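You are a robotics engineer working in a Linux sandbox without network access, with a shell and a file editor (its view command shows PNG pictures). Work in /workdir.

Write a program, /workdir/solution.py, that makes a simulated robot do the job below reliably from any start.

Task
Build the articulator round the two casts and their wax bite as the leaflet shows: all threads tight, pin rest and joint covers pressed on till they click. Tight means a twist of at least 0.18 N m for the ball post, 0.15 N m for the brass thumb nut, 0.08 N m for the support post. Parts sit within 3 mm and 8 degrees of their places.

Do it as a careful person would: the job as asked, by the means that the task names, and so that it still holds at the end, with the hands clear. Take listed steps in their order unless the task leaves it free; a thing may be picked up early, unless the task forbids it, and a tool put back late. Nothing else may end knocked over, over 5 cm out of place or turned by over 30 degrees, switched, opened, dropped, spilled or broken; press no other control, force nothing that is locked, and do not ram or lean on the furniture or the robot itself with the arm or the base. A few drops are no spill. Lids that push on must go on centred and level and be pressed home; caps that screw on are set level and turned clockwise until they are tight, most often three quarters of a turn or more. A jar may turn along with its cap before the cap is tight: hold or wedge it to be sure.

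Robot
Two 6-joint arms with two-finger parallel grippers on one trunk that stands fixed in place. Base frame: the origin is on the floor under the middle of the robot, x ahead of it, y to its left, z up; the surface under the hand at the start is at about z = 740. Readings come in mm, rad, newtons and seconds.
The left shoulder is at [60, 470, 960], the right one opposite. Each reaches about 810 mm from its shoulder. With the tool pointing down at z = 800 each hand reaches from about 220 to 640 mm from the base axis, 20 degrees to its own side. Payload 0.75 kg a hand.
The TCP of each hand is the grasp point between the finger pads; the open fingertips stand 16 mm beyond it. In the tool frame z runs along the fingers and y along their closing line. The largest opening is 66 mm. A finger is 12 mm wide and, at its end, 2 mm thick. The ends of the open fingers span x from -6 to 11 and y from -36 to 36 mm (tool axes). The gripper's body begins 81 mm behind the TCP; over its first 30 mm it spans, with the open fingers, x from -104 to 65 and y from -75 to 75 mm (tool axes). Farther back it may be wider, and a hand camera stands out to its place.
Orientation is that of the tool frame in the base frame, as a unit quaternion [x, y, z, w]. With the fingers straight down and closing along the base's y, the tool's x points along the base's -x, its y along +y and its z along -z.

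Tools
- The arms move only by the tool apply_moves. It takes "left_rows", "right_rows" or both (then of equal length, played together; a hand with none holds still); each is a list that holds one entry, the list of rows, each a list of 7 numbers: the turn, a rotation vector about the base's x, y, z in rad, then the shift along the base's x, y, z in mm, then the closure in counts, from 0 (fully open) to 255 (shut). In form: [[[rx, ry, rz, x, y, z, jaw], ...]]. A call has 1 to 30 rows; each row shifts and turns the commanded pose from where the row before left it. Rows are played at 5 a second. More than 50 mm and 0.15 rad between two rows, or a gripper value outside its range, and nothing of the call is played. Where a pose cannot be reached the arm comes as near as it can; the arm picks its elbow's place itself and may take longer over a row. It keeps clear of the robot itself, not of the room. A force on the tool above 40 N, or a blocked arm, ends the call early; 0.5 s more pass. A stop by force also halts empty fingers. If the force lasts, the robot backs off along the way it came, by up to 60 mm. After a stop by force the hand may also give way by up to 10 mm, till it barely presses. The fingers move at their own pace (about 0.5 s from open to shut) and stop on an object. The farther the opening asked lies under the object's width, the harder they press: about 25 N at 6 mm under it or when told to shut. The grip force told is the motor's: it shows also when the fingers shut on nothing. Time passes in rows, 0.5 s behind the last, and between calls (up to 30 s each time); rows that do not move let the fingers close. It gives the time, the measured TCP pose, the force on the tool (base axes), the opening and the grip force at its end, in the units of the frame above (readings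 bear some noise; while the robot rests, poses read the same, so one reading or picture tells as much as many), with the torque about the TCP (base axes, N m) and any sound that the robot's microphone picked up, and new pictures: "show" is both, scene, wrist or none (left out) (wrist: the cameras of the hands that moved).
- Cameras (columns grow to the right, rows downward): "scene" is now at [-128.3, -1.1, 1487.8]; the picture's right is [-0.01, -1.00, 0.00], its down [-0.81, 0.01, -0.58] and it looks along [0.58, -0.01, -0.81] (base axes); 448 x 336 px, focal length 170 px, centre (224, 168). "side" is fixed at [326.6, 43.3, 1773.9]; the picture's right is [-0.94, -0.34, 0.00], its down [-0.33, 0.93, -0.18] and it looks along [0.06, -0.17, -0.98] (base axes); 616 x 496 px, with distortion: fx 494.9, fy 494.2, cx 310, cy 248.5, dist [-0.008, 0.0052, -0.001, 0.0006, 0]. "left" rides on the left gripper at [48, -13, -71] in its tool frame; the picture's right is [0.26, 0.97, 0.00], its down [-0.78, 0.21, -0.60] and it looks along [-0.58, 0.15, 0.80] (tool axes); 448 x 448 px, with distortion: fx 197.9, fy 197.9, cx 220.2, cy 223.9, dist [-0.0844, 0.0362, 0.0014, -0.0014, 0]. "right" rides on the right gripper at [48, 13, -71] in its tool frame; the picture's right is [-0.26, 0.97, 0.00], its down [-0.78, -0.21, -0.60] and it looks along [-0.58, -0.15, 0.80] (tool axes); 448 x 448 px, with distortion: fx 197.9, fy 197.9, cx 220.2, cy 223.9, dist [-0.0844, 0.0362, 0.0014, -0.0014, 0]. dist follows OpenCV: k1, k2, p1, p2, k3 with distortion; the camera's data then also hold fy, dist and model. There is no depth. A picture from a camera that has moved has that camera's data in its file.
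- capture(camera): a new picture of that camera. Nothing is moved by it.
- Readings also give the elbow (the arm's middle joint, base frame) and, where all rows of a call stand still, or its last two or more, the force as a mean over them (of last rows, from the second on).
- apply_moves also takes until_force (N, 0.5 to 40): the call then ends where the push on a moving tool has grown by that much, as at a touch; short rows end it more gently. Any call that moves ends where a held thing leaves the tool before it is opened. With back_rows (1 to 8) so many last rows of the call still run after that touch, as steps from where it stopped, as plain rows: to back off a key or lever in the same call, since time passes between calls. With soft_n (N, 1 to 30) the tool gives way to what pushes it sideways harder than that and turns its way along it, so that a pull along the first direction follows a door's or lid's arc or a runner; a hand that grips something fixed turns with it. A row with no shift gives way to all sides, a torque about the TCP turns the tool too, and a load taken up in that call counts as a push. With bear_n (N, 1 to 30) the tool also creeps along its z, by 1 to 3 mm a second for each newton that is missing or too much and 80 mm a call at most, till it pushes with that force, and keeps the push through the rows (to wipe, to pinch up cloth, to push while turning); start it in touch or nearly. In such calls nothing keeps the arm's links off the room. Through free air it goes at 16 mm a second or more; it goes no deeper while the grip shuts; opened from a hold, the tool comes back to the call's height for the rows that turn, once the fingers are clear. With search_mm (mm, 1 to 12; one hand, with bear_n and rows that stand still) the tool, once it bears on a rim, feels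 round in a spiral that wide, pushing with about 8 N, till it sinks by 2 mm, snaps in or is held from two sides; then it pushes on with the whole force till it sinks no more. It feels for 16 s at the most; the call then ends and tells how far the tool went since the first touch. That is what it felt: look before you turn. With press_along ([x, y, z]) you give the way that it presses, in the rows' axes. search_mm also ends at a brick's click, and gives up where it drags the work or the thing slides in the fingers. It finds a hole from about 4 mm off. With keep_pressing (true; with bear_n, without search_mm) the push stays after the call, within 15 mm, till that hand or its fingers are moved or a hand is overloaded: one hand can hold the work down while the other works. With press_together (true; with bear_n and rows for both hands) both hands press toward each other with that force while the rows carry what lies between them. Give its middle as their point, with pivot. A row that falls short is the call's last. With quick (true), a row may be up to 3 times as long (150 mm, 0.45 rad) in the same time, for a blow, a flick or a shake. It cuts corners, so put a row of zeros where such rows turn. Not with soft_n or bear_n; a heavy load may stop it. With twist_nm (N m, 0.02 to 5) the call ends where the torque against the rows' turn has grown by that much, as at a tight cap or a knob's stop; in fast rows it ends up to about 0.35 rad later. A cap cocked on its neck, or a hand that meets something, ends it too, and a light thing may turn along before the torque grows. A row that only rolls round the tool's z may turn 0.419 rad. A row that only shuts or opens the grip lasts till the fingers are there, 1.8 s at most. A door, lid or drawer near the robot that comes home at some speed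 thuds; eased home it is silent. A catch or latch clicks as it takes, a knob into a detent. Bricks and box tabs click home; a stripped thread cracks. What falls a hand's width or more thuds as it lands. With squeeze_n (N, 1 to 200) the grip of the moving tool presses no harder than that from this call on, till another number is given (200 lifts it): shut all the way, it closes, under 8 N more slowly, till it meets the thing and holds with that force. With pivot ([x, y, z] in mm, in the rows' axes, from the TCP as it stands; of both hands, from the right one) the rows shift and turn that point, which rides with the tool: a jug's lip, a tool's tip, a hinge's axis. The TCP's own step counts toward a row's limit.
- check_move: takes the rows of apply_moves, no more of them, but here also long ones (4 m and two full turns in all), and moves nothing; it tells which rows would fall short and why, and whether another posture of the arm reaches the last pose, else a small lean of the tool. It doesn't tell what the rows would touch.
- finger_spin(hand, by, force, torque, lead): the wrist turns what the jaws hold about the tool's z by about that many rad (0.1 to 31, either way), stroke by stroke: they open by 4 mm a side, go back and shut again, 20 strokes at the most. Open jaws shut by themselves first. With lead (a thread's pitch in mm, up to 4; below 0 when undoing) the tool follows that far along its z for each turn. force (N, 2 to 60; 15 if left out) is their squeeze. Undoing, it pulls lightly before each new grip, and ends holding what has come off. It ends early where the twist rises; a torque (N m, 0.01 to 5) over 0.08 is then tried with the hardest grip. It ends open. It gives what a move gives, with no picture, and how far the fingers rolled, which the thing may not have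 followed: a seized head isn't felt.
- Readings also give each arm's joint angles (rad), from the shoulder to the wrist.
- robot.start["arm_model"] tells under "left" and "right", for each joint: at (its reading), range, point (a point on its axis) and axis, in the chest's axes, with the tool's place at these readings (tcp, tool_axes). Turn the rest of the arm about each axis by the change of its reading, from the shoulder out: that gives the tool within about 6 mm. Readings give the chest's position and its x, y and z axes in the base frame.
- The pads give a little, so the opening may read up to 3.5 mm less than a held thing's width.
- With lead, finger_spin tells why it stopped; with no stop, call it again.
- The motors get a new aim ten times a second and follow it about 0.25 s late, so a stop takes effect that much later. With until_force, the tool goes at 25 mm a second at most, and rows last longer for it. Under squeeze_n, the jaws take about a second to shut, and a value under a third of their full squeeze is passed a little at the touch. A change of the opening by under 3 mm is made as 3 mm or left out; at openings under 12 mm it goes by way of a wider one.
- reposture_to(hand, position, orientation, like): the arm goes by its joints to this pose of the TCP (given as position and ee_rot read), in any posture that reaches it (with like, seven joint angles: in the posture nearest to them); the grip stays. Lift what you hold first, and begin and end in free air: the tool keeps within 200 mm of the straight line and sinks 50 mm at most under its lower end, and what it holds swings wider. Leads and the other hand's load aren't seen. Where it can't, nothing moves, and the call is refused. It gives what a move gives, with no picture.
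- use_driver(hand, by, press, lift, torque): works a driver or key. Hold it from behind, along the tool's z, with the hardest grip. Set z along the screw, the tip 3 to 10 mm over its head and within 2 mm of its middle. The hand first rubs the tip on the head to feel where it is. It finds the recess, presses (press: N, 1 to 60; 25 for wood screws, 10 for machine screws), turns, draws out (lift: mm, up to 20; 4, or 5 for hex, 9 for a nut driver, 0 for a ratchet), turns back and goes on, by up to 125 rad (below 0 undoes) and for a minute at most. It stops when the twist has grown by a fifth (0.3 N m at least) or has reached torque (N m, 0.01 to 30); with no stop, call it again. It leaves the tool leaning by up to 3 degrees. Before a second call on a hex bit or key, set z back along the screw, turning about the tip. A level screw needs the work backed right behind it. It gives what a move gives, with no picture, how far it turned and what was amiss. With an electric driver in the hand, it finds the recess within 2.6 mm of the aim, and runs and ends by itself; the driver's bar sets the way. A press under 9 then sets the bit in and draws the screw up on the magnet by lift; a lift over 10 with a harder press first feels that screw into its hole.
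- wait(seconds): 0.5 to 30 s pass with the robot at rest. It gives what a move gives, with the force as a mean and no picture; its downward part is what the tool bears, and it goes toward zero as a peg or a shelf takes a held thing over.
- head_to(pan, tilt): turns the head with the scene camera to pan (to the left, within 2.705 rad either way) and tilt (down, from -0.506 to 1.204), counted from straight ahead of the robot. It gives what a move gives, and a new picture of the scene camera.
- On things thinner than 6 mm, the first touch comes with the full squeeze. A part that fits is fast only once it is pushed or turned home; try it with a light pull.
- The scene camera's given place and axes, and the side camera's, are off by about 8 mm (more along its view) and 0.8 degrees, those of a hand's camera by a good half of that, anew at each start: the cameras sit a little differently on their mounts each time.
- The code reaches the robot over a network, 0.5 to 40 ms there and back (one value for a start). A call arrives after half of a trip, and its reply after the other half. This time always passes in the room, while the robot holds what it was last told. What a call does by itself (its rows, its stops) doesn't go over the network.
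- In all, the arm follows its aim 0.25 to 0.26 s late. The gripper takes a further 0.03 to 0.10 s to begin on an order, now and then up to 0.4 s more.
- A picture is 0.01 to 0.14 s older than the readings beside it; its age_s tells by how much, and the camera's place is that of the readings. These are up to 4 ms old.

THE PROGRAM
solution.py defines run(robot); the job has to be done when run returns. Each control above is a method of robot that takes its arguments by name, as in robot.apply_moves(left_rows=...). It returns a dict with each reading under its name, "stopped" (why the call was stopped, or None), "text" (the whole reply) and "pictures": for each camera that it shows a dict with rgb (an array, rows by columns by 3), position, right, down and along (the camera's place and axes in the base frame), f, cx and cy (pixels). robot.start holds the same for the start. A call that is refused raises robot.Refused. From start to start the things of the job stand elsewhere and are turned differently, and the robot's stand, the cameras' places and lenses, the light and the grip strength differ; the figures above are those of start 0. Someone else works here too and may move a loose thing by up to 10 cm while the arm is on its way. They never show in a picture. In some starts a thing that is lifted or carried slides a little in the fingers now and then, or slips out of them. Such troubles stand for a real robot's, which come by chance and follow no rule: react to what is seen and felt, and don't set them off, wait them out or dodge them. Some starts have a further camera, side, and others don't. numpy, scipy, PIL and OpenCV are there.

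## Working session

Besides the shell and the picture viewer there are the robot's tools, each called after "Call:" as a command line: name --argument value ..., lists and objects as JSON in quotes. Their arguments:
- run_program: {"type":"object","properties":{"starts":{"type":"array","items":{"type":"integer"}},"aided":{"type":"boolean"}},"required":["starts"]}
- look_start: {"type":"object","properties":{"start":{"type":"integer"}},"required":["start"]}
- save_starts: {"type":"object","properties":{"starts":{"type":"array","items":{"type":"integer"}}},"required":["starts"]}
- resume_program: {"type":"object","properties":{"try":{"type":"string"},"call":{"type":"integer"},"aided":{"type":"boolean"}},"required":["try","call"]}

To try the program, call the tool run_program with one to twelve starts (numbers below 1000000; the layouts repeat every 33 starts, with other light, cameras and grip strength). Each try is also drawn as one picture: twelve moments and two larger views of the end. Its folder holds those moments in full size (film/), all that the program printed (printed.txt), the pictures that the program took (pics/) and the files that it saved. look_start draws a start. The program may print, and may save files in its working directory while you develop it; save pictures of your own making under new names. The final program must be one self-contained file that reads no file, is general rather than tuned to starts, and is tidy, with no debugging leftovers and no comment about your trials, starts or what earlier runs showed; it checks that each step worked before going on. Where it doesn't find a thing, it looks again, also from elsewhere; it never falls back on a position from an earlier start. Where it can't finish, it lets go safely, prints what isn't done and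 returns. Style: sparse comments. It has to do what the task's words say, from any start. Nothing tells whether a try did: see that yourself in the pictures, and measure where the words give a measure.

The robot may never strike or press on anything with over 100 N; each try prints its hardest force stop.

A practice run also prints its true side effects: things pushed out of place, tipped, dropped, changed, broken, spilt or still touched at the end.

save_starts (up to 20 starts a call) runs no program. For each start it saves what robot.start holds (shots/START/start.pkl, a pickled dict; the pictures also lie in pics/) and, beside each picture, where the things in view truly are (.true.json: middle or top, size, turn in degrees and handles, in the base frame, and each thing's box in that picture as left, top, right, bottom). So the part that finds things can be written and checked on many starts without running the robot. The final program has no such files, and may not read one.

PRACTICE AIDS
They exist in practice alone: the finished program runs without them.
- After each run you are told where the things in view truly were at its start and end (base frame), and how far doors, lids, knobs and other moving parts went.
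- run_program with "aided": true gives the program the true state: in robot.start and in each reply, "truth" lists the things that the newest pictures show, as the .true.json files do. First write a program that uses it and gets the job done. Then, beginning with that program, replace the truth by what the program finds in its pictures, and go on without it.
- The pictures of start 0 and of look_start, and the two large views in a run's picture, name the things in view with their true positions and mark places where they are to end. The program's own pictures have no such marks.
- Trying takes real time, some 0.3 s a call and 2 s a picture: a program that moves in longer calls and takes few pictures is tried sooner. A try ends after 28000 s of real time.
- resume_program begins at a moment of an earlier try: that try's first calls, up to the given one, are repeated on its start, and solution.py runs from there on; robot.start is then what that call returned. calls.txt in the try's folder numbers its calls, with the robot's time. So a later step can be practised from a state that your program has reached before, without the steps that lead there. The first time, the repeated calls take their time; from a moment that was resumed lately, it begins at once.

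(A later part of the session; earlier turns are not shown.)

```bash
cd /workdir && cat src/f_belief.py src/e_arm.py
```

```text
# ---------------------------------------------------------------- what is where

TABLE = 740.0


def spread(lateral=0.0, height=0.0, tilt=0.0, spin=0.0):
    """Standard deviations of a pose, from mm and degrees."""
    return np.array([lateral, lateral, height, tilt * DEG, tilt * DEG, spin * DEG])


class Bench:
    pose = np.eye(4)

    @staticmethod
    def twist(size):
        return np.zeros((6, size))


class Body:
    """A part, placed in the frame of what carries it: the bench, a hand or the base."""

    def __init__(self, kind, local):
        self.kind, self.shape, self.local, self.home = kind, SHAPES[kind], local, local
        self.parent, self.slot, self.fit, self.weight = Bench, None, None, 0
        self.lost = self.fallen = False

    @property
    def pose(self):
        return self.parent.pose @ self.local

    def correct(self, step):
        self.local = moved(self.local, step)

    def twist(self, size):
        G = self.parent.twist(size)
        G[:, self.slot] += lever(self.pose[:3, 3]) @ both_axes(self.parent.pose[:3, :3])
        return G


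class Belief:
    """One Kalman filter over the arms' errors and the poses of all parts."""

    def __init__(self, arms):
        self.arms, self.bodies, self.P, self.fixtures = arms, [], np.zeros((0, 0)), []
        for arm in arms:
            self.grow(arm, arm.prior())

    def grow(self, member, covariance):
        n = len(self.P)
        self.P = np.pad(self.P, (0, len(covariance)))
        member.slot = np.arange(n, len(self.P))
        self.P[n:, n:] = covariance

    def add(self, body, sigma):
        self.grow(body, np.diag(sigma ** 2))
        self.bodies.append(body)

    def remove(self, body):
        self.bodies.remove(body)
        self.P = np.delete(np.delete(self.P, body.slot, 0), body.slot, 1)
        for other in self.bodies:
            other.slot = other.slot - 6 * (other.slot[0] > body.slot[0])

    def replace(self, body, newer):
        """The body takes over the pose and the certainty of a newer sighting of it."""
        body.slot, newer.slot = newer.slot, body.slot
        body.parent, body.local, body.fit, body.lost = newer.parent, newer.local, newer.fit, False
        self.remove(newer)

    def state(self):
        return [arm.error.copy() for arm in self.arms], [body.local for body in self.bodies], self.P.copy()

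    def restore(self, state):
        for arm, error in zip(self.arms, state[0]):
            arm.error = error.copy()
        for body, local in zip(self.bodies, state[1]):
            body.local = local
        self.P = state[2].copy()

    def correct(self, step):
        for member in self.arms + self.bodies:
            member.correct(step[member.slot])

    def loosen(self, body, sigma):
        self.P[body.slot, body.slot] += sigma ** 2

    def loosen_together(self, shares):
        """Allows for motions that several bodies make as one: for each body, a column for each motion."""
        G = np.zeros((len(self.P), 6))
        for body, share in shares.items():
            G[body.slot, :share.shape[1]] = share
        self.P += G @ G.T

    def swing(self, body, degrees):
        """Allows for a held part's swinging about the line between the finger pads."""
        self.loosen_together({body: np.r_[np.cross(Y, body.local[:3, 3] - PAD), Y][:, None] * degrees * DEG})

    def reset(self, body, parent, local, sigma):
        body.parent, body.local = parent, local
        self.P[body.slot], self.P[:, body.slot] = 0, 0
        self.loosen(body, sigma)

    def relative(self, body, other, axes=None):
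        """How the body moves against the other with each entry, about its origin, in the other's axes."""
        G = body.twist(len(self.P)) - other.twist(len(self.P))
        return both_axes((other.pose if axes is None else axes)[:3, :3].T) @ lever(-body.pose[:3, 3]) @ G

    def hand_over(self, body, parent, sigma):
        F = np.eye(len(self.P))
        F[body.slot] = self.relative(body, parent)
        body.local, body.parent = inv(parent.pose) @ body.pose, parent
        self.P = F @ self.P @ F.T
        self.loosen(body, sigma)

    def fade(self, arm, before):
        """Lets an arm's local error go stale by the way it has come since joint angles `before`."""
        keep = np.exp(-np.linalg.norm((arm.q - before) * [1, 1, 1, 1, 1, 0.5]) / 0.6 - 0.01)
        local = arm.slot[arm.LOCAL]
        arm.error[arm.LOCAL] *= keep
        self.P[local] *= keep
        self.P[:, local] *= keep
        self.P[local, local] += (1 - keep ** 2) * LOCAL_SPREAD ** 2

    def update(self, H, miss, sigma):
        gain = self.P @ H.T @ np.linalg.inv(H @ self.P @ H.T + np.diag(np.square(sigma)))
        self.correct(gain @ miss)
        self.P -= gain @ H @ self.P
        self.P = (self.P + self.P.T) / 2

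    def expect(self, body, other, local, sigma):
        """Takes it as known that the body has about this pose in the other's frame."""
        self.update(self.relative(body, other), between(inv(other.pose) @ body.pose, local), sigma)


class View:
    """One wrist picture, to which the belief is fitted."""
    FLOOR = np.diag(spread(0.08, 0.15, 0.15, 0.1) ** 2)

    def __init__(self, belief, arm, picture):
        self.belief, self.arm, self.picture = belief, arm, picture

    @property
    def camera(self):
        return self.arm.pose @ self.arm.mount

    def scene(self, also=()):
        """Shapes and their poses in the camera's frame: the bodies, in which lost ones are void, then the hands."""
        eye = inv(self.camera)
        lost = [body for body in self.belief.bodies if body.lost]
        scene = [(VOID if (body in lost or body.parent in lost) and body not in also else body.shape, eye @ body.pose)
                 for body in self.belief.bodies]
        for arm in self.belief.arms:
            T = eye @ arm.pose
            scene += [(FINGERS[sign], T @ shift(y=sign * arm.width / 2)) for sign in FINGERS]
            scene += [(PALM, T)] * (arm is not self.arm)
        return scene

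    def edges(self, bodies):
        return Edges(self.picture, self.scene(bodies), [self.belief.bodies.index(body) for body in bodies])

    def in_sight(self, body):
        corners = carry(inv(self.camera) @ body.pose, body.shape.corners[::7])
        return (self.picture.inside(self.picture.project(corners)) & (corners[:, 2] < 480)).mean() > 0.25

    def align(self, body):
        """Pulls the belief to the best whole-pixel match of one body, where it is too vague for the edge fit."""
        camera = self.camera
        origin = carry(inv(camera), body.pose[:3, 3])
        middle = carry(inv(camera) @ body.pose, (body.shape.low + body.shape.high) / 2)
        slope = (self.picture.project(middle + 0.01 * np.eye(3)) - self.picture.project(middle)).T / 0.01
        H = slope @ lever(origin - middle)[:3] @ self.belief.relative(body, self.arm, camera)
        S = H @ self.belief.P @ H.T + np.eye(2)
        if np.trace(S) < 7:
            return
        edges = self.edges([body])
        if len(edges.owner) < 12:
            return
        reach = int(min(3.5 * np.sqrt(np.trace(S)), 45))
        stride = 1 + (reach > 16)
        shifts = np.mgrid[-reach:reach + 1:stride, -reach:reach + 1:stride].reshape(2, -1).T
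        away = ((shifts @ np.linalg.inv(S)) * shifts).sum(1)
        shifts, away = shifts[away < 16], away[away < 16]
        score = edges.search(shifts) - 0.01 * away
        if score.max() > 0.4:
            self.belief.update(H, shifts[score.argmax()], np.full(2, 1 + body.shape.high[0] / middle[2] * 5))

    def settle(self, bodies, rounds):
        """Iterated update from the bodies' edges. Sets each body's `fit`: the share of its outline found."""
        belief, total = self.belief, np.zeros(len(self.belief.P))
        P, n = belief.P, 6 * len(bodies)
        for round_left in reversed(range(rounds)):
            camera = self.camera
            H = np.vstack([belief.relative(body, self.arm, camera) for body in bodies])
            S = H @ belief.P @ H.T
            if round_left == rounds - 1:
                vague = S
            edges = self.edges(bodies)
            member = np.array([belief.bodies.index(body) for body in bodies])[:, None] == edges.owner
            which = member.argmax(0)
            origins = carry(inv(camera), [body.pose[:3, 3] for body in bodies])

            def slopes(plane):
                g = plane / edges.point[:, 2:]
                return np.c_[g, np.cross(edges.point - origins[which], g)]

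            J = slopes(np.c_[edges.normal, -(edges.normal * edges.point[:, :2]).sum(1) / edges.point[:, 2]]
                       * self.picture.focal[0])
            blocks = np.array([vague[k:k + 6, k:k + 6] for k in range(0, n, 6)])
            sigma = np.sqrt(np.maximum(np.einsum('ni,nij,nj->n', J, blocks[which], J), 0))
            reach = np.clip(2.5 * sigma + 1.2, 1.6, 7)
            edges.measure(reach)
            J, miss = slopes(edges.plane), -(edges.plane * edges.point).sum(1) / edges.point[:, 2]
            trust = edges.found * edges.strength * np.where(edges.known, 1, 0.3) / 0.3 ** 2
            trust = trust / (1 + (member @ edges.found) / 80)[which]
            rest, done = miss, H @ total
            for scale in (reach / 2, reach / 4 + 0.2, reach / 8 + 0.35, 0.5):
                A, b = np.zeros((n, n)), np.zeros(n)
                weight = trust / (1 + (rest / scale) ** 2) ** 1.5
                for k, own in enumerate(member):
                    at = slice(6 * k, 6 * k + 6)
                    A[at, at], b[at] = self.information(J[own], miss[own], weight[own])
                inverse = np.linalg.inv(np.eye(n) + A @ S)
                pull = inverse @ (b + A @ done)
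                rest = miss - (J * (S @ pull - done).reshape(-1, 6)[which]).sum(1)
            step = P @ H.T @ pull
            belief.correct(step - total)
            total, vague = step, (S - S @ inverse @ A @ S) * 4 + vague * 0.15
        P = P - P @ H.T @ inverse @ A @ H @ P
        belief.P = (P + P.T) / 2
        good = edges.found & (np.abs(rest) < 1) & (edges.strength > 0.45)
        counts = np.where(edges.known, 1, 0.3)
        for body, own in zip(bodies, member):
            body.weight = counts[own].sum()
            body.fit = (good * counts)[own].sum() / body.weight if body.weight > 8 else None

    def information(self, J, miss, weight):
        """Normal equations of one body's edges, less what blur and model errors could explain."""
        total = weight.sum() + 0.25 ** -2
        swell = weight @ J
        A = J.T @ (J * weight[:, None]) - np.outer(swell, swell) / total
        b = J.T @ (weight * miss) - swell * (weight @ miss) / total
        soften = np.linalg.inv(np.eye(6) + A @ self.FLOOR)
        return soften @ A, soften @ b

    def spin(self, plate, span=1.0):
        """Sets the turn of a round plate from the way the straight edges on its top run."""
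        length, reach, height, channel = BOSSES[plate.kind]
        turns = np.arange(-0.5, 0.5, 1 / 120) * PERIODS[plate.kind] * span
        T = inv(self.camera) @ plate.pose
        patch = np.mgrid[-length:length + 0.1:1, -reach:reach + 0.1:0.5, height:height + 1][..., 0].transpose(1, 2, 0)
        scores = 0
        for side in np.arange(0, np.pi, PERIODS[plate.kind]):
            pixels = self.picture.project(np.array([carry(T @ turn(Z, angle + side), patch) for angle in turns]))
            profiles = self.picture.sample(pixels, self.picture.soft[..., channel]).mean(1)
            scores = scores + (np.diff(profiles, 1 + (channel == 0)) ** 2).sum(1)
        top = np.maximum(scores - 0.85 * scores.max(), 0) * (np.abs(turns - turns[scores.argmax()]) < 0.15)
        H = self.belief.relative(plate, plate.parent, plate.pose)[5:]
        self.belief.P += np.outer(H[0], H[0]) * (span / 2) ** 2 * (span == 1)
        self.belief.update(H, [top @ turns / top.sum()], [(T[2, 3] / 100) ** 2 * DEG])

    def group(self, body):
        """The body and what is mounted on it, as far as they are in sight."""
        return [other for other in self.belief.bodies if body in (other, other.parent) and self.in_sight(other)]

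    @staticmethod
    def joint_fit(bodies):
        seen = [body for body in bodies if body.fit is not None]
        return np.average([body.fit for body in seen], weights=[body.weight for body in seen]) if seen else None

    def match(self, bodies, rounds):
        for body in sorted(bodies, key=lambda body: PLAINNESS.index(body.kind)):
            self.align(body)
        self.settle(bodies, rounds)

    def track(self, rounds=3):
        """Fits the belief to the picture, leaving out bodies that aren't where they are believed to be."""
        for body in self.belief.bodies:
            body.fit = None
        bodies, start = list(filter(self.in_sight, self.belief.bodies)), self.belief.state()
        while bodies:
            self.match(bodies, rounds)
            for body in bodies:
                fit = self.joint_fit(self.group(body))
                if fit is not None and not isinstance(body.parent, Body):
                    body.lost = fit < 0.45
            strays = [body for body in bodies if body.fit is not None and body.fit < 0.45]
            if not strays:
                break
            self.belief.restore(start)
            bodies = [body for body in bodies if body not in strays]

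    def recover(self, body):
        """Looks for a lost body in the near surroundings, in case it was only nudged or has slid in the grip."""
        start, group = self.belief.state(), self.group(body)
        for size in (1.5, 4, 8) if group else ():
            body.lost = False
            self.belief.loosen(body, size * (spread(1, 0, 0, 1.2) if body.parent is Bench else spread(0.8, 1, 2, 1)))
            self.belief.swing(body, 2 * size * isinstance(body.parent, Arm))
            self.match(group, 6)
            body.lost = (self.joint_fit(group) or 0) < 0.6
            if not body.lost:
                return
            self.belief.restore(start)


PLAINNESS = ('green', 'red', 'rest', 'upper', 'lower', 'wax', 'base', 'bar', 'arm', 'plaster', 'nut', 'ball',
             'cover', 'pin', 'pillar', 'support')
VOID = Shape(hole(0.01, 0))
PERIODS = {'green': np.pi, 'red': np.pi / 2, 'bar': np.pi}
BOSSES = {'green': (10, 9, 13, 0), 'red': (4.5, 10, 11, 1)}


# ---------------------------------------------------------------- one arm

NOMINAL_MOUNT = {'left': pose(rot([-0.5438, -0.4187, 1.2641]), [48.3, -12.8, -70.2]),
                 'right': pose(rot([-0.4483, -0.5821, 1.7594]), [48.3, 12.8, -70.2])}
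OPEN = 66.0
STIFFNESS = 1000 * np.array([43, 215, 235, 10, 45, 10])
USUAL_LAG = np.array([[-2, 8, -6, -2, -2, -2], [2, 38, 16, 2, 5, 2]]) / 1000
LOCAL_SPREAD = np.r_[0.7, 0.7, 0.7, np.full(3, 0.2 * DEG)]


class Trouble(Exception):
    """A step did not work out."""


def downward(yaw=0.0, lean=0.0):
    return rot(Z * yaw) @ rot(Y * (np.pi - lean))


def lever(point):
    """Turns a shift and a turn about a point into the same motion about the origin."""
    M = np.eye(6)
    M[:3, 3:] = skew(point)
    return M


def both_axes(R):
    return np.kron(np.eye(2), R)


def gravity_loads(q):
    fore = q[1] + q[2] - np.pi / 2
    hand = np.cos(fore) * np.cos(q[4]) - np.sin(fore) * np.sin(q[4]) * np.cos(q[3])
    return np.array([0, np.sin(q[1] + 0.2) + 0.6 * np.cos(fore), np.cos(fore) + 0.3 * hand, 0, hand, 0])


class Arm:
    """Tracks where the tool truly is, and leads each soft joint by its friction lag.

    `error` holds joint offsets, a shift of the stand, a shift of the tool, the joints' flex under
    gravity and a local remainder that fades as the arm moves on.
    """
    OFFSETS, STAND, TOOL, FLEX, LOCAL = slice(0, 6), slice(6, 9), slice(9, 12), slice(12, 15), slice(15, 21)
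    SIZE = 21

    def __init__(self, side, reply):
        self.side, self.error, self.slot = side, np.zeros(self.SIZE), None
        self.mount = NOMINAL_MOUNT[side]
        self.command, self.jaw, self.held = None, 0, None
        self.lag, self.heading = USUAL_LAG, np.zeros(6, int)
        self.read(reply)

    def read(self, reply):
        side = self.side
        self.reading = pose(Rotation.from_quat(reply[side + '_ee_rot']).as_matrix(), reply[side + '_position'])
        told = np.array(reply[side + '_joint angles'])[[0, 1, 3, 4, 5, 6]]
        self.q = told * ([-1, 1, 1, -1, 1, -1] if side == 'left' else 1)
        T, J = chain(side, self.q)
        weight = np.diag([1, 1, 1, 200, 200, 200]) ** 2
        self.q += np.linalg.solve(J.T @ weight @ J + 400 * np.eye(6), J.T @ weight @ between(T, self.reading))
        self.width, self.force = reply[side + '_gripper_width'], np.array(reply[side + '_ft_force'])

    def joint_error(self, q):
        flex = np.zeros(6)
        flex[[1, 2, 4]] = self.error[self.FLEX]
        return self.error[self.OFFSETS] + flex * (gravity_loads(q) - [0, 1.1, 0.9, 0, 0, 0])

    def pose_at(self, q):
        T = chain(self.side, q + self.joint_error(q))[0]
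        return moved(pose(p=self.error[self.STAND]) @ T @ pose(p=self.error[self.TOOL]), self.error[self.LOCAL])

    def joints_at(self, T):
        """Joint readings at which the tool truly has pose T, or None."""
        T = pose(p=-self.error[self.STAND]) @ moved(T, -self.error[self.LOCAL]) @ pose(p=-self.error[self.TOOL])
        q = joints_for(self.side, T)
        return None if q is None else q - self.joint_error(q - self.joint_error(q))

    @property
    def pose(self):
        return self.pose_at(self.q)

    def correct(self, step):
        self.error += step

    def twist(self, size):
        """How the tool moves with each entry of the belief."""
        T, J = chain(self.side, self.q + self.joint_error(self.q))
        flex = (J * (gravity_loads(self.q) - [0, 1.1, 0.9, 0, 0, 0]))[:, [1, 2, 4]]
        G = np.zeros((6, size))
        G[:, self.slot] = lever(self.pose[:3, 3]) @ np.c_[J, np.eye(6, 3), both_axes(T[:3, :3])[:, :3], flex, np.eye(6)]
        return G

    def prior(self):
        spread = np.diag(np.r_[0.013, 0.007, 0.008, 0.05, 0.04, 0.05, [2.5] * 3, [0.7] * 3, [0.005] * 3, LOCAL_SPREAD])
        spread[self.STAND, self.OFFSETS] = -chain(self.side, self.q)[1][:3] @ spread[self.OFFSETS, self.OFFSETS]
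        return spread @ spread.T

    def lead(self, q, heading):
        """The joint aim that brings each joint to q when it arrives from the given side."""
        return q - self.lag[1 * heading, np.arange(6)] * self.lag_scale(q)

    def give(self, q, force):
        """How far the joints yield when the tool presses down with this force."""
        return -force * chain(self.side, q)[1][2] / STIFFNESS

    @staticmethod
    def lag_scale(q):
        return np.r_[1, 0.3 + 0.5 * max(gravity_loads(q)[1], 0.3), 1, 1, 1, 1]

    def rows_for(self, path, jaw, force=0.0):
        """Rows that take the commanded pose through a path of joint readings, pressing down with a force."""
        rows, last = [], self.q
        for q in path:
            self.heading = np.where(np.abs(q - last) > 0.002, q < last, self.heading)
            aim, last = self.lead(q, self.heading), np.where(np.abs(q - last) > 0.002, q, last)
            rows += self.rows_to(chain(self.side, aim + self.give(q, force))[0], jaw)
        return rows

    def rows_to(self, T, jaw):
        step = between(self.command, T)
        n = int(max(np.linalg.norm(step[:3]) / 49, np.linalg.norm(step[3:]) / 0.147)) + 1
        self.command = T
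        return [[*map(float, step[3:] / n), *map(float, step[:3] / n), jaw]] * n

    def learn_lag(self, goal):
        """Learns from a miss. An unlikely lag means that the commanded pose is no longer the one believed."""
        miss = np.clip((self.q - goal) / self.lag_scale(goal), -0.02, 0.02)
        lag = self.lag + miss * np.where(self.heading == [[0], [1]], 0.55, 0.2)
        middle, half = lag.mean(0), np.maximum(np.diff(lag, axis=0)[0] / 2, 0)
        self.lag = np.array([middle - half, middle + half])
        if np.abs(middle - USUAL_LAG.mean(0)).max() > 0.024:
            self.lag, self.command = USUAL_LAG, None
```

```bash
cd /workdir && cat src/c_parts.py devtail.py ex5.py e.sh; sed -n 1,116p src/a_geometry.py
```

```text
# Log colour relative to the bench top, and its spread.
PALETTE = {
    'table': ((-0.05, 0, 0), (0.25, 0.025, 0.03)),
    'blue': ((-0.9, -0.53, 0.55), (0.3, 0.1, 0.08)),
    'sky': ((-0.15, -0.27, 0.21), (0.25, 0.05, 0.04)),
    'green': ((-0.5, -0.77, -0.33), (0.3, 0.14, 0.08)),
    'red': ((-0.6, 0.96, 0.04), (0.3, 0.13, 0.07)),
    'orange': ((-0.4, 0.48, -0.47), (0.3, 0.07, 0.12)),
    'pink': ((-0.35, 0.52, 0.29), (0.3, 0.1, 0.06)),
    'yellow': ((-0.35, 0.07, -0.44), (0.3, 0.04, 0.08)),
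    'brass': ((-0.65, 0.23, -0.82), (0.4, 0.08, 0.2)),
    'white': ((0.15, -0.05, 0.1), (0.22, 0.02, 0.02)),
    'black': ((-1.3, -0.04, 0.11), (0.3, 0.06, 0.07)),
    'hole': ((-1.7, -0.15, 0.2), (0.4, 0.25, 0.3)),
    'gap': ((-1.2, -0.15, 0.2), (0.5, 0.3, 0.3)),
    'steel': ((-0.25, -0.04, 0.09), (0.4, 0.06, 0.08)),
    'mirror': ((-0.3, -0.02, 0.1), (0.5, 0.2, 0.15)),
    'hand': ((-1.5, -0.04, 0.1), (0.4, 0.06, 0.08)),
}
COLOUR_INDEX = {name: i for i, name in enumerate(PALETTE)}
COLOURS, COLOUR_SPREADS = np.array(list(PALETTE.values())).transpose(1, 0, 2)


def finger(sign):
    """One finger with a small margin, in the tool frame of shut jaws."""
    def section(x0, x1, y0, y1):
        return rectangle(x1 - x0, y1 - y0, (x0 + x1) / 2, sign * (y0 + y1) / 2)

    return Shape(Solid('hand', section(-21, 20, 4.3, 25), -36, 16.7, section(-1.8, 9.3, -0.5, 3), ''),
                 Solid('hand', section(-26.5, 28, 5.5, 36), -48, -36, section(-21, 22, 4.3, 36), ''),
                 Solid('hand', section(-28, 28, 5.5, 37), -81, -48, section(-26.5, 28, 5.5, 36), ''))


FINGERS = {sign: finger(sign) for sign in (-1, 1)}
PAD, FINGERTIPS = np.array([3.4, 0, 11]), np.array([3.7, 0, 16])
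PALM = Shape(Solid('hand', rectangle(62, 150, -4), -111, -81, edges=''),
             Solid('hand', rectangle(74, 46, -67), -130, -81, edges=''),
             Solid('hand', rectangle(46, 76, 49), -111, -58, edges=''),
             Solid('hand', rectangle(90, 90), -245, -111, edges=''))

DECK, ROD_X, ROD_Y, NOSE_Y = 14.4, 55.3, 65.0, -63.0


def base_shape():
    a = np.linspace(0, 1.4, 6)
    nose = np.c_[8.45 + 14.2 * np.sin(a), -70.8 - 14.2 * np.cos(a)]
    rod = [(3.8, DECK), (3.8, 105), (3, 108)]
    return Shape(Solid('blue', rectangle(144, 31.5, 0, ROD_Y), 3.3, DECK),
                 Solid('blue', mirrored([*nose, (34.2, -12.5), (34.2, 55)]), 3.3, DECK),
                 Solid('blue', rectangle(20, 140), 0, 3.1, edges=''), key('mirror', DECK, 'tsb'),
                 turned('mirror', [(5, DECK), (5, 22.6)], 0, NOSE_Y, 't'),
                 *[turned('steel', rod, x, ROD_Y, 'ts') for x in (-ROD_X, ROD_X)])


def arm_shape():
    rings = [turned('mirror', [(8.7, 9.9), (8.7, 15.8)], x, ROD_Y, 't') + [hole(6, 15.8, x, ROD_Y)]
             for x in (-ROD_X, ROD_X)]
    return Shape(Solid('blue', rectangle(140, 27.5, 0, 64.9), 0, 9.9),
                 Solid('blue', rectangle(27.7, 132.4, 0, -10.2), 0, 9.9),
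                 Solid('gap', rectangle(13.9, 13.9), 9.8, 9.95, edges='t'),
                 turned('blue', [(9.6, 9.9), (9.6, 21.8)], 0, NOSE_Y), hole(4.4, 21.8, 0, NOSE_Y),
                 turned('mirror', [(3.2, 9.9), (3.2, 19.3)], 0, ROD_Y, 'ts'), *rings, fillet=0.45)


def cast_outline():
    a = np.linspace(0, np.pi / 2, 15)
    return mirrored([*np.c_[29.05 * np.sin(a), 8.6 - 33.8 * np.cos(a)], (29, 19.9), (22, 26.8)])


def ball_shape():
    a = np.linspace(-0.9, 1.45, 7)
    return Shape(turned('brass', [(12.6, 0), (12.6, 12.7), (8.8, 12.7), (8.8, 23.1)]),
                 turned('mirror', list(zip(6 * np.cos(a), 30 + 6 * np.sin(a))), edges=''), fillet=0.2)


SCREWED, CAPS = ('ball', 'support', 'nut'), ('rest', 'cover')
ROUND = (*SCREWED, *CAPS, 'pillar', 'pin')
HOLDERS = {'pillar': Shape(Solid('steel', rectangle(54, 40), 0, 6), turned('steel', [(4, 6), (4, 26)])),
           'pin': Shape(Solid('steel', rectangle(44, 44), 0, 46))}
SHAPES = {
    'base': base_shape(),
    'rest': Shape(turned('orange', [(17, 0), (17, 16.2)]), fillet=0.75),
    'pillar': Shape(turned('steel', [(10, 0), (10, 70)]), hole(4.4, 70)),
    'bar': Shape(Solid('blue', rectangle(140, 23.8), 0, 12), hole(4.7, 12, -ROD_X), hole(4.7, 12, ROD_X)),
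    'ball': ball_shape(),
    'green': Shape(turned('green', [(28, 0), (28, 10)]), key('green', 10)),
    'plaster': Shape(Solid('white', cast_outline(), 0, 17), key('white', 17)),
    'lower': Shape(Solid('yellow', cast_outline(), 0, 11.7), arch('yellow', -4, 4.5, 11.7, 23.5, 22, '')),
    'wax': Shape(arch('pink', -9.6, -6.9, 0, 11), arch('pink', 4.5, 6.8, 0, 11), arch('pink', -8, 6, 4, 7, edges='')),
    'upper': Shape(Solid('sky', cast_outline(), 12.4, 24), key('sky', 24), arch('sky', -4, 4.5, 0, 12.4, 22, '')),
    'red': Shape(turned('red', [(28, 0), (28, 9.7)]), Solid('mirror', rectangle(12, 12), 9.7, 16, edges=''),
                 Solid('mirror', rectangle(12, 12), 16, 18.5, rectangle(8, 8), ''),
                 turned('mirror', [(3.9, 18.5), (3.9, 32)])),
    'arm': arm_shape(),
    'support': Shape(turned('steel', [(9, 0), (9, 22), (4.9, 25), (4.9, 36)]), turned('black', [(5.7, 36), (5.7, 40.3)])),
    'nut': Shape(turned('brass', [(14.6, 0), (14.6, 13.9)]), hole(4.5, 13.9, colour='mirror')),
    'pin': Shape(turned('steel', [(1, 0), (4, 15), (4, 110.8)]), turned('red', [(8, 110.8), (8, 131)]), fillet=0.3),
    'cover': Shape(turned('black', [(12.8, 0), (12.8, 17)]), fillet=1.1),
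}

import pickle, os, sys, glob, time as _time, traceback
np.set_printoptions(precision=1,suppress=True,linewidth=250)
KIND={'articulator base':'base','pillar':'pillar','cross bar':'bar','green mounting plate':'green','plaster block':'plaster','lower cast':'lower','wax bite':'wax','upper cast':'upper','red mounting plate':'red','upper arm':'arm','guide pin':'pin','ball post':'ball','pin rest':'rest'}
def truth_pose(x):
    k=KIND[x['name']];s=SHAPES[k];R=rot(Z*x['yaw']*DEG);m=(s.low+s.high)/2
    return k,pose(R,np.array(x['centre'])-R@m),x['tilt'],x['foot_top_z']
class Logged:
    def __init__(s,robot):
        s._r=robot;s.start=robot.start;s.Refused=robot.Refused;s.log=[('start',{},s.slim(robot.start))];s.n=0;s.truth={};s.file=open('dev.txt','w',buffering=1)
    @staticmethod
    def slim(o):
        o=dict(o);o['pictures']={k:{**p,'rgb':None} for k,p in o.get('pictures',{}).items()};return o
    def __getattr__(s,name):
        f=getattr(s._r,name)
        def call(**kw):
            s.n+=1
            o=f(**kw);s.log.append((name,kw,s.slim(o)));s.heard=o.get('heard')
            extra=[l for l in o['text'].split('\n') if not l.startswith(('time','left','right','chest','head','stops so far','stopped'))]
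            if o.get('stopped') or extra: print(f'  #{s.n} {name}',{k:v for k,v in kw.items() if 'rows' not in k},'STOP',o.get('stopped'),extra,file=s.file)
            if o.get('truth'): s.truth=[truth_pose(x) for x in o['truth'] if x['name'] in KIND];s.raw=o['truth']
            return o
        return call
def dev_note(self,tag,arm=None,body=None,*a):
    r=self.robot;txt=f'#{r.n} {self.reply["time"]:.0f}s {tag}'
    if body is not None:
        base=self.base.pose;L=inv(base)@body.pose if np.linalg.norm(between(base,body.pose)[:2])<100 and body.kind!='base' else None
        txt+=f' {body.kind} fit {body.fit if body.fit is None else round(body.fit,2)}'
        T=body.pose if L is None else L
        txt+=f' {"W" if L is None else "B"}{T[:3,3]} y{yaw_of(T)/DEG:.1f} t{tilt_of(T)/DEG:.1f}'
        c=[x for x in r.truth if x[0]==body.kind];tb=[x for x in r.truth if x[0]=='base']
        if c and r.log[-1][2].get('truth'):
            x=min(c,key=lambda x:np.linalg.norm(between(x[1],body.pose)[:3]));T=x[1] if L is None or not tb else inv(tb[0][1])@x[1]
            txt+=f' TRUE{T[:3,3]} y{yaw_of(T)/DEG:.0f} t{x[2]}'
    if arm is not None: txt+=f' {arm.side[0]} w{arm.width:.1f} lean{tilt_of(arm.pose)/DEG:.0f} F{arm.force.round()}'
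    print(txt,*[np.round(v,2) if isinstance(v,(float,np.ndarray)) else v for v in a],file=r.file)
Handling.note=dev_note
def freeze(job):
    B=job.belief;idx={id(m):i for i,m in enumerate(B.arms+B.bodies)};ref=lambda m:None if m is None else -1 if m is Bench else idx[id(m)]
    return dict(P=B.P.copy(),fixtures=B.fixtures,arms=[{**{k:(v.copy() if isinstance(v,np.ndarray) else v) for k,v in vars(a).items()},'held':ref(a.held)} for a in B.arms],
        bodies=[{**{k:v for k,v in vars(b).items() if k!='shape'},'parent':ref(b.parent)} for b in B.bodies],bench=job.bench.copy(),seated=[(ref(b),T) for b,T in job.seated.items()],n=job.robot.n)
def thaw(job,d):
    B=job.belief;B.P=d['P'].copy();B.fixtures=d.get('fixtures',[HOLDERS[k].cloud+p for k,p in (('pin',(582,187,740)),('pillar',(530,186,740)),('pillar',(478,186,740)))]);B.bodies=[Body(b['kind'],b['local']) for b in d['bodies']];M=B.arms+B.bodies;ref=lambda i:None if i is None else Bench if i<0 else M[i]
    for a,v in zip(B.arms,d['arms']): vars(a).update({k:(x.copy() if isinstance(x,np.ndarray) else x) for k,x in v.items()});a.held=ref(v['held'])
    for b,v in zip(B.bodies,d['bodies']): vars(b).update(v);b.parent=ref(v['parent'])
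    job.bench=d['bench'];job.seated={ref(x[0]):x[1] for x in d['seated'] if isinstance(x,tuple)}
def checkpoint(job,tag):
    pickle.dump((tag,freeze(job)),open(f'ck_{job.reply["time"]:.1f}_{job.reply["right_position"][0]:.1f}.pkl','wb'));print(f'CHECKPOINT {tag} call {job.robot.n}',file=job.robot.file)
def resumed(job):
    job.active=None
    if job.reply['time']==0: return None
    fs=sorted(glob.glob(f'/workdir/runs/*/ck_{job.reply["time"]:.1f}_*.pkl'))
    c=[pickle.load(open(f,'rb')) for f in fs]
    tag,d=min(c,key=lambda x:np.linalg.norm(x[1]['arms'][1]['reading'][:3,3]-job.reply['right_position']))
    thaw(job,d);job.robot.n=d['n'];return tag
_look=Rig.look
def dev_look(self,arm):
    try:
        st=freeze(self);st.pop('fixtures');st['P']=st['P'].astype(np.float32);st['bench']=None
    except Exception: st=None
    v=_look(self,arm)
    with open('looks.pkl','ab') as f: pickle.dump((self.robot.n,arm.side,st,{k:x for k,x in vars(v.picture).items() if k not in('rgb','soft')}),f)
    return v
Rig.look=dev_look
def run(robot):
    robot=Logged(robot)
    try: main(robot)
    except Exception: traceback.print_exc(file=robot.file);print(traceback.format_exc()[-300:])
    finally: pickle.dump(robot.log,open('log.pkl','wb'))
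def report(job):
    r=job.robot;T={}
    for n,kw,o in r.log:
        for x in o.get('truth') or []:
            if x['name'] in KIND: k,P,_,_=truth_pose(x);T[k,round(P[0,3]/15),round(P[1,3]/15)]=P
    out=[]
    for b in job.belief.bodies:
        c=[P for (k,_,_),P in T.items() if k==b.kind]
        if c:
            P=min(c,key=lambda P:np.linalg.norm(between(P,b.pose)[:2]));d=between(P,b.pose);y=0 if b.kind in ROUND else wrap(d[5],PERIODS.get(b.kind,2*np.pi))/DEG
            if np.linalg.norm(d[:2])>9 or abs(y)>4 and b.kind not in BOSSES: out.append(f'{b.kind} off {d[:2].round()} {y:.0f}')
    kinds=[b.kind for b in job.belief.bodies if not b.lost]
    print('SURVEY',r.n,'missing',[k for k,c in COUNTS.items() if kinds.count(k)<c],out,file=r.file)
UPTO=19
def main(robot):
    job=Job(robot);tag=resumed(job)
    try:
        if tag is None:
            try: job.survey()
            finally: report(job)
            checkpoint(job,'surveyed')
        while len(job.seated)<UPTO:
            job.fit(STEPS[len(job.seated)]);checkpoint(job,f'step {len(job.seated)}')
    except (Trouble,robot.Refused) as t:
        traceback.print_exc(file=robot.file);job.doubts.append(f'{t} at step {len(job.seated)}')
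    job.park()
    print(job.doubts,robot.n,'calls',round(_time.process_time()),'cpu')
#!/bin/sh
W=400 ./d.sh $1 | sed 's/ fit//; s/stopped in row//; s/the commanded pose is now the measured one//; s/^#\([0-9]*\) [0-9]*s/\1/; s/ lean/ l/; s/TRUE/T/' | cut -c1-${W:-150}
"""Builds the dental articulator with two soft arms, guided by edge models fitted to the wrist pictures.

Lengths are in mm, angles in rad, poses are 4 x 4 matrices. A part's frame has its origin under
its middle, z up and y toward the articulator's back.
"""
from collections import namedtuple
from contextlib import suppress
from functools import cached_property
from itertools import product
from operator import itemgetter

import cv2
import numpy as np
from scipy.ndimage import map_coordinates
from scipy.spatial import cKDTree
from scipy.spatial.transform import Rotation

DEG = np.pi / 180
X, Y, Z = np.eye(3)


def rot(vector):
    return cv2.Rodrigues(np.asarray(vector, float))[0]


def rotvec(R):
    return Rotation.from_matrix(R).as_rotvec()


def pose(R=None, p=None):
    T = np.eye(4)
    if R is not None:
        T[:3, :3] = R
    if p is not None:
        T[:3, 3] = p
    return T


def shift(x=0.0, y=0.0, z=0.0):
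    return pose(p=(x, y, z))


def turn(axis, angle):
    return pose(rot(axis * angle))


def inv(T):
    return pose(T[:3, :3].T, -T[:3, :3].T @ T[:3, 3])


def carry(T, points):
    return np.asarray(points, float) @ T[:3, :3].T + T[:3, 3]


def between(A, B):
    """Shift and turn, in the outer axes, that take pose A to pose B."""
    return np.r_[B[:3, 3] - A[:3, 3], rotvec(B[:3, :3] @ A[:3, :3].T)]


def moved(T, step):
    return pose(rot(step[3:]) @ T[:3, :3], T[:3, 3] + step[:3])


def yaw_of(T):
    return np.arctan2(T[1, 0] - T[0, 1], T[0, 0] + T[1, 1])


def tilt_of(T):
    return np.arccos(np.clip(abs(T[2, 2]), 0, 1))


def wrap(angle, period=2 * np.pi):
    return (angle + period / 2) % period - period / 2


def unit(v):
    return v / (np.linalg.norm(v, axis=-1, keepdims=True) + 1e-12)


def skew(v):
    return np.array([[0, -v[2], v[1]], [v[2], 0, -v[0]], [-v[1], v[0], 0]])


# ---------------------------------------------------------------- arm kinematics

SHOULDER = {'left': np.array([60., 470, 960]), 'right': np.array([60., -470, 960])}
UPPER_LINK, FOREARM, HAND = np.array([59.55, 0, 300]), 300.0, 199.8
JOINT_MIN = np.array([-2.0, -1.6, 0.66, -2.0, 0.25, -2.8])
JOINT_MAX = np.array([2.0, 1.17, 2.9, 2.0, 2.1, 2.8])


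def chain(side, q):
    """Tool pose at joint angles q, and its Jacobian."""
    R, p, points, axes = np.eye(3), SHOULDER[side], [], []
    links = (0 * X, UPPER_LINK, FOREARM * X, 0 * X, 0 * X, HAND * X)
    for axis, angle, link in zip((Z, Y, Y, X, Y, X), q - [0, 0, np.pi / 2, 0, 0, 0], links):
        points.append(p)
        axes.append(R @ axis)
        R = R @ rot(axis * angle)
        p = p + R @ link
    axes = np.array(axes)
    return pose(R @ rot(Y * np.pi / 2), p), np.vstack([np.cross(axes, p - np.array(points)).T, axes.T])


def joints_for(side, T):
    """Elbow-up joint angles for tool pose T, or None where the arm is too short."""
    w = T[:3, 3] - T[:3, 2] * HAND - SHOULDER[side]
    upper, crank = np.linalg.norm(UPPER_LINK), np.arctan2(UPPER_LINK[0], UPPER_LINK[2])
    cos = (w @ w - upper ** 2 - FOREARM ** 2) / (2 * upper * FOREARM)
    if abs(cos) > 1:
        return None
    bend, pan = np.arccos(cos), np.arctan2(w[1], w[0])
    lift = np.arctan2(np.hypot(*w[:2]), w[2]) - np.arctan2(FOREARM * np.sin(bend), upper + FOREARM * cos)
    M = (rot(Z * pan) @ rot(Y * (lift + bend - np.pi / 2))).T @ T[:3, :3] @ rot(-Y * np.pi / 2)
    return np.array([pan, lift - crank, bend + crank, np.arctan2(M[1, 0], -M[2, 0]),
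                     np.arccos(np.clip(M[0, 0], -1, 1)), np.arctan2(M[0, 1], M[0, 2])])
```

```bash
cd /workdir && cat src/g_finder.py; cat d.sh; cat t28.py; cat t29.py; cat t24.py
```

```text
# ---------------------------------------------------------------- finding parts

# What gives a part away: its colours, their middle and their area. Then how many turns and which tilts to try,
# and the least marks for a find: outline found, colour overlap, share in view, bench round it, no foreign colour.
Sign = namedtuple('Sign', 'colours middle area turns tilts marks', defaults=[1, [0], (0.65, 0.6, 0.6, 0.45, 0.8)])
BRASS, STEEL = ['brass', 'yellow'], ['white', 'black']
SIGNS = {
    'green': Sign(['green'], (0, 0, 8), 2500), 'red': Sign(['red'], (0, 0, 7), 2400),
    'rest': Sign(['orange'], (0, 0, 9), 1100), 'upper': Sign(['sky'], (0, 2, 18), 2900, 24),
    'lower': Sign(BRASS, (0, 2, 11), 2900, 24), 'wax': Sign(['pink'], (0, -3, 6), 1700, 24),
    'base': Sign(['blue'], (0, 14, 10), 12500, 120), 'bar': Sign(['blue'], (0, 0, 7), 3800, 60),
    'arm': Sign(['blue'], (0, 27, 6), 7500, 120),
    'plaster': Sign(['white'], (0, 2, 12), 2700, 24, marks=(0.52, 0.68, 0.8, 0.6, 0.9)),
    'nut': Sign(BRASS, (0, 0, 7), 800), 'ball': Sign(BRASS, (0, 0, 9), 650), 'cover': Sign(['black'], (0, 0, 8), 700),
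    'pin': Sign(['red'], (0, 0, 121), 350, marks=(0.6, 0.55, 0.8, 0, 0.8)),
    'pillar': Sign(['black'], (0, 0, 70), 55, marks=(0.62, 0.35, 0.9, 0.1, 0.85)),
    'support': Sign(['black'], (0, 0, 38), 110, marks=(0.62, 0.3, 0.9, 0.75, 0.9)),
}
LYING = {kind: SIGNS[kind]._replace(turns=24, tilts=[90]) for kind in ('rest', 'nut', 'cover')}
LYING.update(ball=Sign(BRASS, (0, 0, 10), 600, 24, [90, 112]),
             pin=Sign(['red'], (0, 0, 121), 350, 120, [87], (0.5, 0.5, 0.6, 0, 0.7)),
             pillar=Sign(STEEL, (0, 0, 35), 1200, 48, [90], (0.5, 0.22, 0.65, 0.65, 0.8)),
             support=Sign(STEEL, (0, 0, 18), 450, 24, [90], (0.55, 0.35, 0.8, 0.4, 0.8)))
BUILT_BASE = Sign(['orange'], (0, NOSE_Y, 24), 1100, 120)
COUNTS = {kind: 2 if kind in ('plaster', 'ball', 'cover', 'pillar') else 1 for kind in SIGNS}
HOLDER_FLOOR = 6.0
BENCH = np.array([[250, -720], [770, 480]])
BENCH_GRID = np.mgrid[BENCH[0, 0]:BENCH[1, 0]:10, BENCH[0, 1]:BENCH[1, 1]:10].transpose(1, 2, 0)
PLAIN = ['table', 'blue', 'sky', 'green', 'red', 'orange', 'pink', 'yellow', 'brass', 'white', 'black']


def resting(shape, yaw, tilt, floor=TABLE):
    """The pose over the origin in which a part, tilted about its x, touches the floor."""
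    R = rot(Z * yaw) @ rot(X * tilt)
    return pose(R, Z * (floor - (shape.corners @ R[2]).min()))


class Finder:
    """Finds parts on the bench in one view and adds them to the belief."""

    def __init__(self, view):
        self.view, self.belief, self.picture = view, view.belief, view.picture
        columns, rows = self.picture.size
        self.rays = self.picture.rays(np.mgrid[:rows, :columns][::-1].transpose(1, 2, 0)).reshape(rows, columns, 3)
        hands = cast(view.scene()[len(self.belief.bodies):], self.rays[::2, ::2].reshape(-1, 3))[3] >= 0
        hands = cv2.resize(hands.reshape(rows // 2, -1).astype(np.uint8), (columns, rows))
        self.hidden = cv2.dilate(hands, np.ones((3, 3))) > 0
        ground = self.ground(self.rays, TABLE)[..., :2]
        bench = ((ground > BENCH[0] + 60) & (ground < BENCH[1] - 110)).all(-1) & ~self.hidden
        colours = self.picture.soft - np.median(self.picture.soft[bench if bench.sum() > 500 else ~self.hidden], 0)
        index = np.array([COLOUR_INDEX[name] for name in PLAIN])
        cost = [(((colours - COLOURS[i]) / COLOUR_SPREADS[i]) ** 2).sum(-1) + 2 * np.log(COLOUR_SPREADS[i]).sum()
                for i in index]
        self.colour = np.where(self.hidden, COLOUR_INDEX['hand'], index[np.argmin(cost, 0)])

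    def ground(self, rays, height):
        camera = self.view.camera
        way = rays @ camera[:3, :3].T
        return camera[:3, 3] + way * ((height - camera[2, 3]) / np.minimum(way[..., 2], -1e-3))[..., None]

    def bare_bench(self):
        """Which cells of the bench grid show the bench top."""
        points = carry(inv(self.view.camera), np.pad(BENCH_GRID, ((0, 0), (0, 0), (0, 1)), constant_values=TABLE))
        pixels = self.picture.project(points)
        bare = cv2.erode(np.uint8(self.colour == COLOUR_INDEX['table']), np.ones((3, 3)))
        return (self.picture.sample(pixels, np.float32(bare)) > 0.99) & self.picture.inside(pixels) & (points[..., 2] < 400)

    def size_ratio(self, sign, ray, pixels):
        """How large a patch along this ray is against the sign's area; zero off the bench."""
        place = self.ground(ray, TABLE + (10 if sign.tilts[0] else sign.middle[2]))
        scale = carry(inv(self.view.camera), place)[2] / self.picture.focal[0]
        on_bench = (place[:2] > BENCH[0]).all() and (place[:2] < BENCH[1]).all() and 0.2 < scale < 1.7
        return on_bench * pixels * scale ** 2 / sign.area

    def blobs(self, sign):
        """Patches of a sign's colours that no known part explains, each with the ray through its middle."""
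        mask = np.isin(self.colour, [COLOUR_INDEX[name] for name in sign.colours]).astype(np.uint8)
        mask = cv2.morphologyEx(mask, cv2.MORPH_OPEN, np.ones((2, 2)))
        _, labels, stats, centres = cv2.connectedComponentsWithStats(mask)
        known = self.view.scene()
        for number in np.flatnonzero(stats[1:, 4] >= 12) + 1:
            if not 0.35 < self.size_ratio(sign, self.picture.rays(centres[number])[0], stats[number, 4]) < 12:
                continue
            blob = labels == number
            blob[labels == number] = cast(known, self.rays[blob])[3] < 0
            if blob.sum() > 0.15 * stats[number, 4]:
                ray = self.picture.rays(np.argwhere(blob).mean(0)[::-1])[0]
                if (0.35 if blob.sum() > 0.5 * stats[number, 4] else 0.6) < self.size_ratio(sign, ray, blob.sum()) < 3.2:
                    yield blob, ray

    def floor(self, kind, sign, ray):
        """The height of what the part stands on: the bench, or its holder."""
        place = self.ground(ray, TABLE + HOLDER_FLOOR + sign.middle[2])
        gaps = [np.linalg.norm((holder.mean(0) - place)[:2]) for holder in self.belief.fixtures]
        return TABLE + HOLDER_FLOOR * (kind in HOLDERS and not sign.tilts[0] and min(gaps, default=0) < 20)

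    def plans(self, kind, sign, blob, ray):
        """Poses worth trying: a flat part's plan is matched to the blob, others are turned on the spot."""
        yaws = np.arange(sign.turns) * PERIODS.get(kind, 2 * np.pi) / sign.turns - np.pi / 2
        if sign.colours != ['blue']:
            poses = [resting(SHAPES[kind], yaw, tilt * DEG, self.floor(kind, sign, ray))
                     for yaw, tilt in product(yaws, sign.tilts)]
            return [pose(p=self.ground(ray, carry(T, sign.middle)[2]) - carry(T, sign.middle)) @ T for T in poses]
        grid = self.ground(ray, TABLE + sign.middle[2]) + 2 * np.mgrid[:1, -90:91, -90:91][::-1, 0].transpose(1, 2, 0)
        pixels = self.picture.project(carry(inv(self.view.camera), grid))
        evidence = self.picture.sample(pixels, np.where(self.hidden, 0, blob * 2 - 1.0)) * self.picture.inside(pixels, 0)
        found = []
        for yaw in yaws:
            T, plan = turn(Z, yaw) @ pose(p=np.negative(sign.middle)), np.zeros((121, 121), np.float32)
            for solid in SHAPES[kind].solids:
                cv2.fillConvexPoly(plan, cv2.convexHull(np.int32(carry(T, solid.corners)[:, :2] * 8 + 960)), 1, 8, 4)
            _, score, _, at = cv2.minMaxLoc(cv2.matchTemplate(np.float32(evidence), plan, cv2.TM_CCORR))
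            found.append((score, pose(p=grid[at[1] + 60, at[0] + 60]) @ T))
        return [T for _, T in sorted(found, key=lambda entry: -entry[0])[:5]]

    def best_pose(self, kind, sign, blob, ray):
        camera, hands = self.view.camera, self.view.scene()[len(self.belief.bodies):]
        best = 0, None
        for T in self.plans(kind, sign, blob, ray):
            place = carry(T, sign.middle)
            reach = int(np.clip(40 * SHAPES[kind].high[0] / carry(inv(camera), place)[2], 6 if sign.tilts[0] else 3, 8))
            shifts = np.mgrid[-reach:reach + 1, -reach:reach + 1].reshape(2, -1).T
            edges = Edges(self.picture, [(SHAPES[kind], inv(camera) @ T)] + hands, [0])
            if len(edges.owner) >= 10:
                score = edges.search(shifts)
                if score.max() > best[0]:
                    pixel = self.picture.project(carry(inv(camera), place)) + shifts[score.argmax()]
                    best = score.max(), pose(p=self.ground(self.picture.rays(pixel)[0], place[2]) - place) @ T
        return best

    def agreement(self, body, sign, blob):
        """Overlap of the blob with the body's colour, share in view, share of bench round it, share of its own colours."""
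        scene = self.view.scene()
        corners = self.picture.project(carry(scene[self.belief.bodies.index(body)][1], body.shape.corners))
        low, high = np.clip([corners.min(0) - 8, corners.max(0) + 9], 0, self.picture.size).astype(int)
        box = np.s_[low[1]:high[1], low[0]:high[0]]
        size = self.colour[box].shape
        if not min(size):
            return 0, 0, 0, 0
        _, colour, _, owner = cast(scene, self.rays[box].reshape(-1, 3))
        own = (owner == self.belief.bodies.index(body)).reshape(size)
        names = sign.colours + ['hole'] * (body.kind == 'pillar') + ['steel'] * (sign.colours == STEEL)
        drawn = own & np.isin(colour, [COLOUR_INDEX[name] for name in names]).reshape(size)
        overlap = (drawn & blob[box]).sum() / max(drawn.sum() + (blob.sum() - (own & blob[box]).sum()), 1)
        inside = self.picture.inside(corners, 0)
        seen = inside.sum() - self.hidden[tuple(corners[inside].astype(int).T[::-1])].sum()
        ring = cv2.dilate(np.uint8(own), np.ones((13, 13))) > cv2.dilate(np.uint8(own), np.ones((5, 5)))
        ring &= (owner < 0).reshape(size)
        dull = [COLOUR_INDEX[name] for name in names + ['table', 'white', 'black', 'hand']]
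        foreign = (own & ~np.isin(self.colour[box], dull)).sum() / max(own.sum(), 1)
        bench = (self.colour[box][ring] == COLOUR_INDEX['table']).sum() / max(ring.sum(), 1)
        return overlap, seen / len(corners), bench, 1 - foreign

    def try_out(self, kind, sign, T, blob):
        """Adds a part at this pose to the belief and fits it. Returns it with its marks."""
        body = Body(kind, T)
        self.belief.add(body, spread(2, 1.5, 4, 8) if sign.tilts[0] else spread(2, 0.1, 0.1, 8))
        self.tie_to_camera(body)
        self.view.settle([body], 5)
        return body, np.r_[body.fit or 0, self.agreement(body, sign, blob)]

    def find(self, kind, fallen):
        """Adds the most convincing new part of this kind to the belief and returns it, or None."""
        passed, before = [], self.belief.state()
        for sign in (SIGNS[kind], LYING[kind]) if fallen else (SIGNS[kind],):
            for blob, ray in self.blobs(sign):
                score, T = self.best_pose(kind, sign, blob, ray)
                if score > 0.3:
                    body, marks = self.try_out(kind, sign, T, blob)
                    if DEBUG: print('   try', kind, np.round(body.pose[:2, 3]), round(np.arccos(body.pose[2, 2]) / DEG), round(score, 2), marks)
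                    self.belief.remove(body)
                    self.belief.restore(before)
                    if (marks > sign.marks).all():
                        passed.append((score + fallen * marks[:2].sum(), sign, T, blob))
        return self.try_out(kind, *max(passed, key=itemgetter(0))[1:])[0] if passed else None

    def which_end(self, cap, earlier):
        """Turns a cap end over end where its dark hollow shows at the wrong end, or else by how it lay earlier."""
        T, radius, height = inv(self.view.camera) @ cap.pose, cap.shape.high[0], cap.shape.height
        facing = -unit(T[:3, 3]) @ T[:3, 2]
        rings = [np.c_[circle(r, n=20), np.full(20, height * (facing > 0))] for r in (3.5, radius - 2)]
        middle, rim = np.median(self.picture.sample(self.picture.project(carry(T, rings)), self.picture.soft[..., 0]), 1)
        if DEBUG: print('   end', round(facing, 2), round(rim - middle, 2))
        if (rim - middle > 0.2) == (facing > 0) if abs(facing) > 0.35 else cap.pose[:3, 2] @ earlier[:3, 2] < 0:
            cap.local = cap.local @ shift(z=height) @ turn(X, np.pi)

    def find_built(self, base):
        """Looks for a base that has parts on it, by its pin rest."""
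        for blob, ray in list(self.blobs(BUILT_BASE)):
            before, (score, T) = self.belief.state(), self.best_pose('base', BUILT_BASE, blob, ray)
            if base.lost and score > 0.15:
                self.belief.reset(base, Bench, T, spread(1, 0.1, 0.1, 1))
                self.tie_to_camera(base)
                self.view.recover(base)
                if base.lost:
                    self.belief.restore(before)

    def find_missing(self):
        """Looks for every kind of which a part is unknown or lost. A find takes the nearest lost one's place."""
        for body in self.belief.bodies:
            if body.lost and any(other.parent is body for other in self.belief.bodies):
                self.find_built(body)
        for kind, count in COUNTS.items():
            while True:
                own = [body for body in self.belief.bodies if body.kind == kind]
                lost = [body for body in own if body.lost and not isinstance(body.parent, Arm)]
                new = self.find(kind, any(body.fallen for body in lost)) if lost or len(own) < count else None
                if new is None:
                    break
                lost.sort(key=lambda body: np.linalg.norm(between(body.pose, new.pose)[:3]))
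                if len(own) == count or (lost and np.linalg.norm(between(lost[0].pose, new.pose)[:3]) < 20):
                    if lost[0].fallen and kind in CAPS:
                        self.which_end(new, lost[0].pose)
                    self.belief.replace(lost[0], new)

    def tie_to_camera(self, body):
        """A new body's place on the bench is only as sure as the camera that saw it."""
        ray = body.pose[:3, 3] - self.view.camera[:3, 3]
        slide = np.zeros((6, 6))
        slide[[0, 1, 5], [0, 1, 5]] = 1
        slide[:2, 2] = -ray[:2] / ray[2]
        F = np.eye(len(self.belief.P))
        F[body.slot] -= slide @ self.belief.relative(body, self.view.arm, Bench.pose)
        F[np.ix_(body.slot, body.slot)] = np.eye(6)
        self.belief.P = F @ self.belief.P @ F.T


DEBUG = False
#!/bin/sh
sed -e 's/  */ /g; s/\[ /[/g; s/ \]/]/g; s/\. / /g; s/\.\]/]/g' runs/$1/dev.txt | grep -v '^ *File\|^ *\^\|^ *[a-z~]\|^$\|^Traceback\|^During' | cut -c1-${W:-230}
from dev import *
import re
for d in sorted(glob.glob(f'runs/{sys.argv[1]}*')):
    txt=open(d+'/dev.txt').read();a=re.search(r'#(\d+) \d+s lifted pin',txt);b=re.search(r'#(\d+) \d+s SEATED pin',txt)
    if not a: continue
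    r=Run(d[5:]);out='';last=None
    for n in range(int(a[1])-4,int(b[1]) if b else int(a[1])+60):
        if n-r.off>=len(r.log): break
        A,P=r.truth(n,'arm'),r.truth(n,'pin')
        if P:
            now=(P[0]['tilt'],A[0]['tilt'] if A else 0)
            if now!=last: out+=f' {n-int(a[1])}:{now[0]}/{now[1]}';last=now
    print(d[5:],a[1],re.search(r'lifted pin.* (\w) w.*(lean\d+)',txt).groups(),out)
from dev import *
out=[]
for a in sys.argv[1:]:
    s,ns=a.split(':');r=Run(s)
    for n in map(int,ns.split(',')):
        v=r.view(n,True);out.append(show(v,s=2,box=(80,100,380,400)))
while len(out)%3 and len(out)>3: out.append(out[0]*0)
cv2.imwrite('v/a.png',np.vstack([np.hstack(out[i:i+3]) for i in range(0,len(out),3)]))
from dev import *
out=[]
for a in sys.argv[1:]:
    s,ns=a.split(':');r=Run(s)
    for n in map(int,ns.split(',')):
        v=r.view(n,False);out.append(cv2.cvtColor(v.picture.rgb.astype(np.uint8),cv2.COLOR_RGB2BGR)[::-1,::-1])
while len(out)%3: out.append(out[0]*0)
cv2.imwrite('v/a.png',np.vstack([np.hstack(out[i:i+3]) for i in range(0,len(out),3)]))
```

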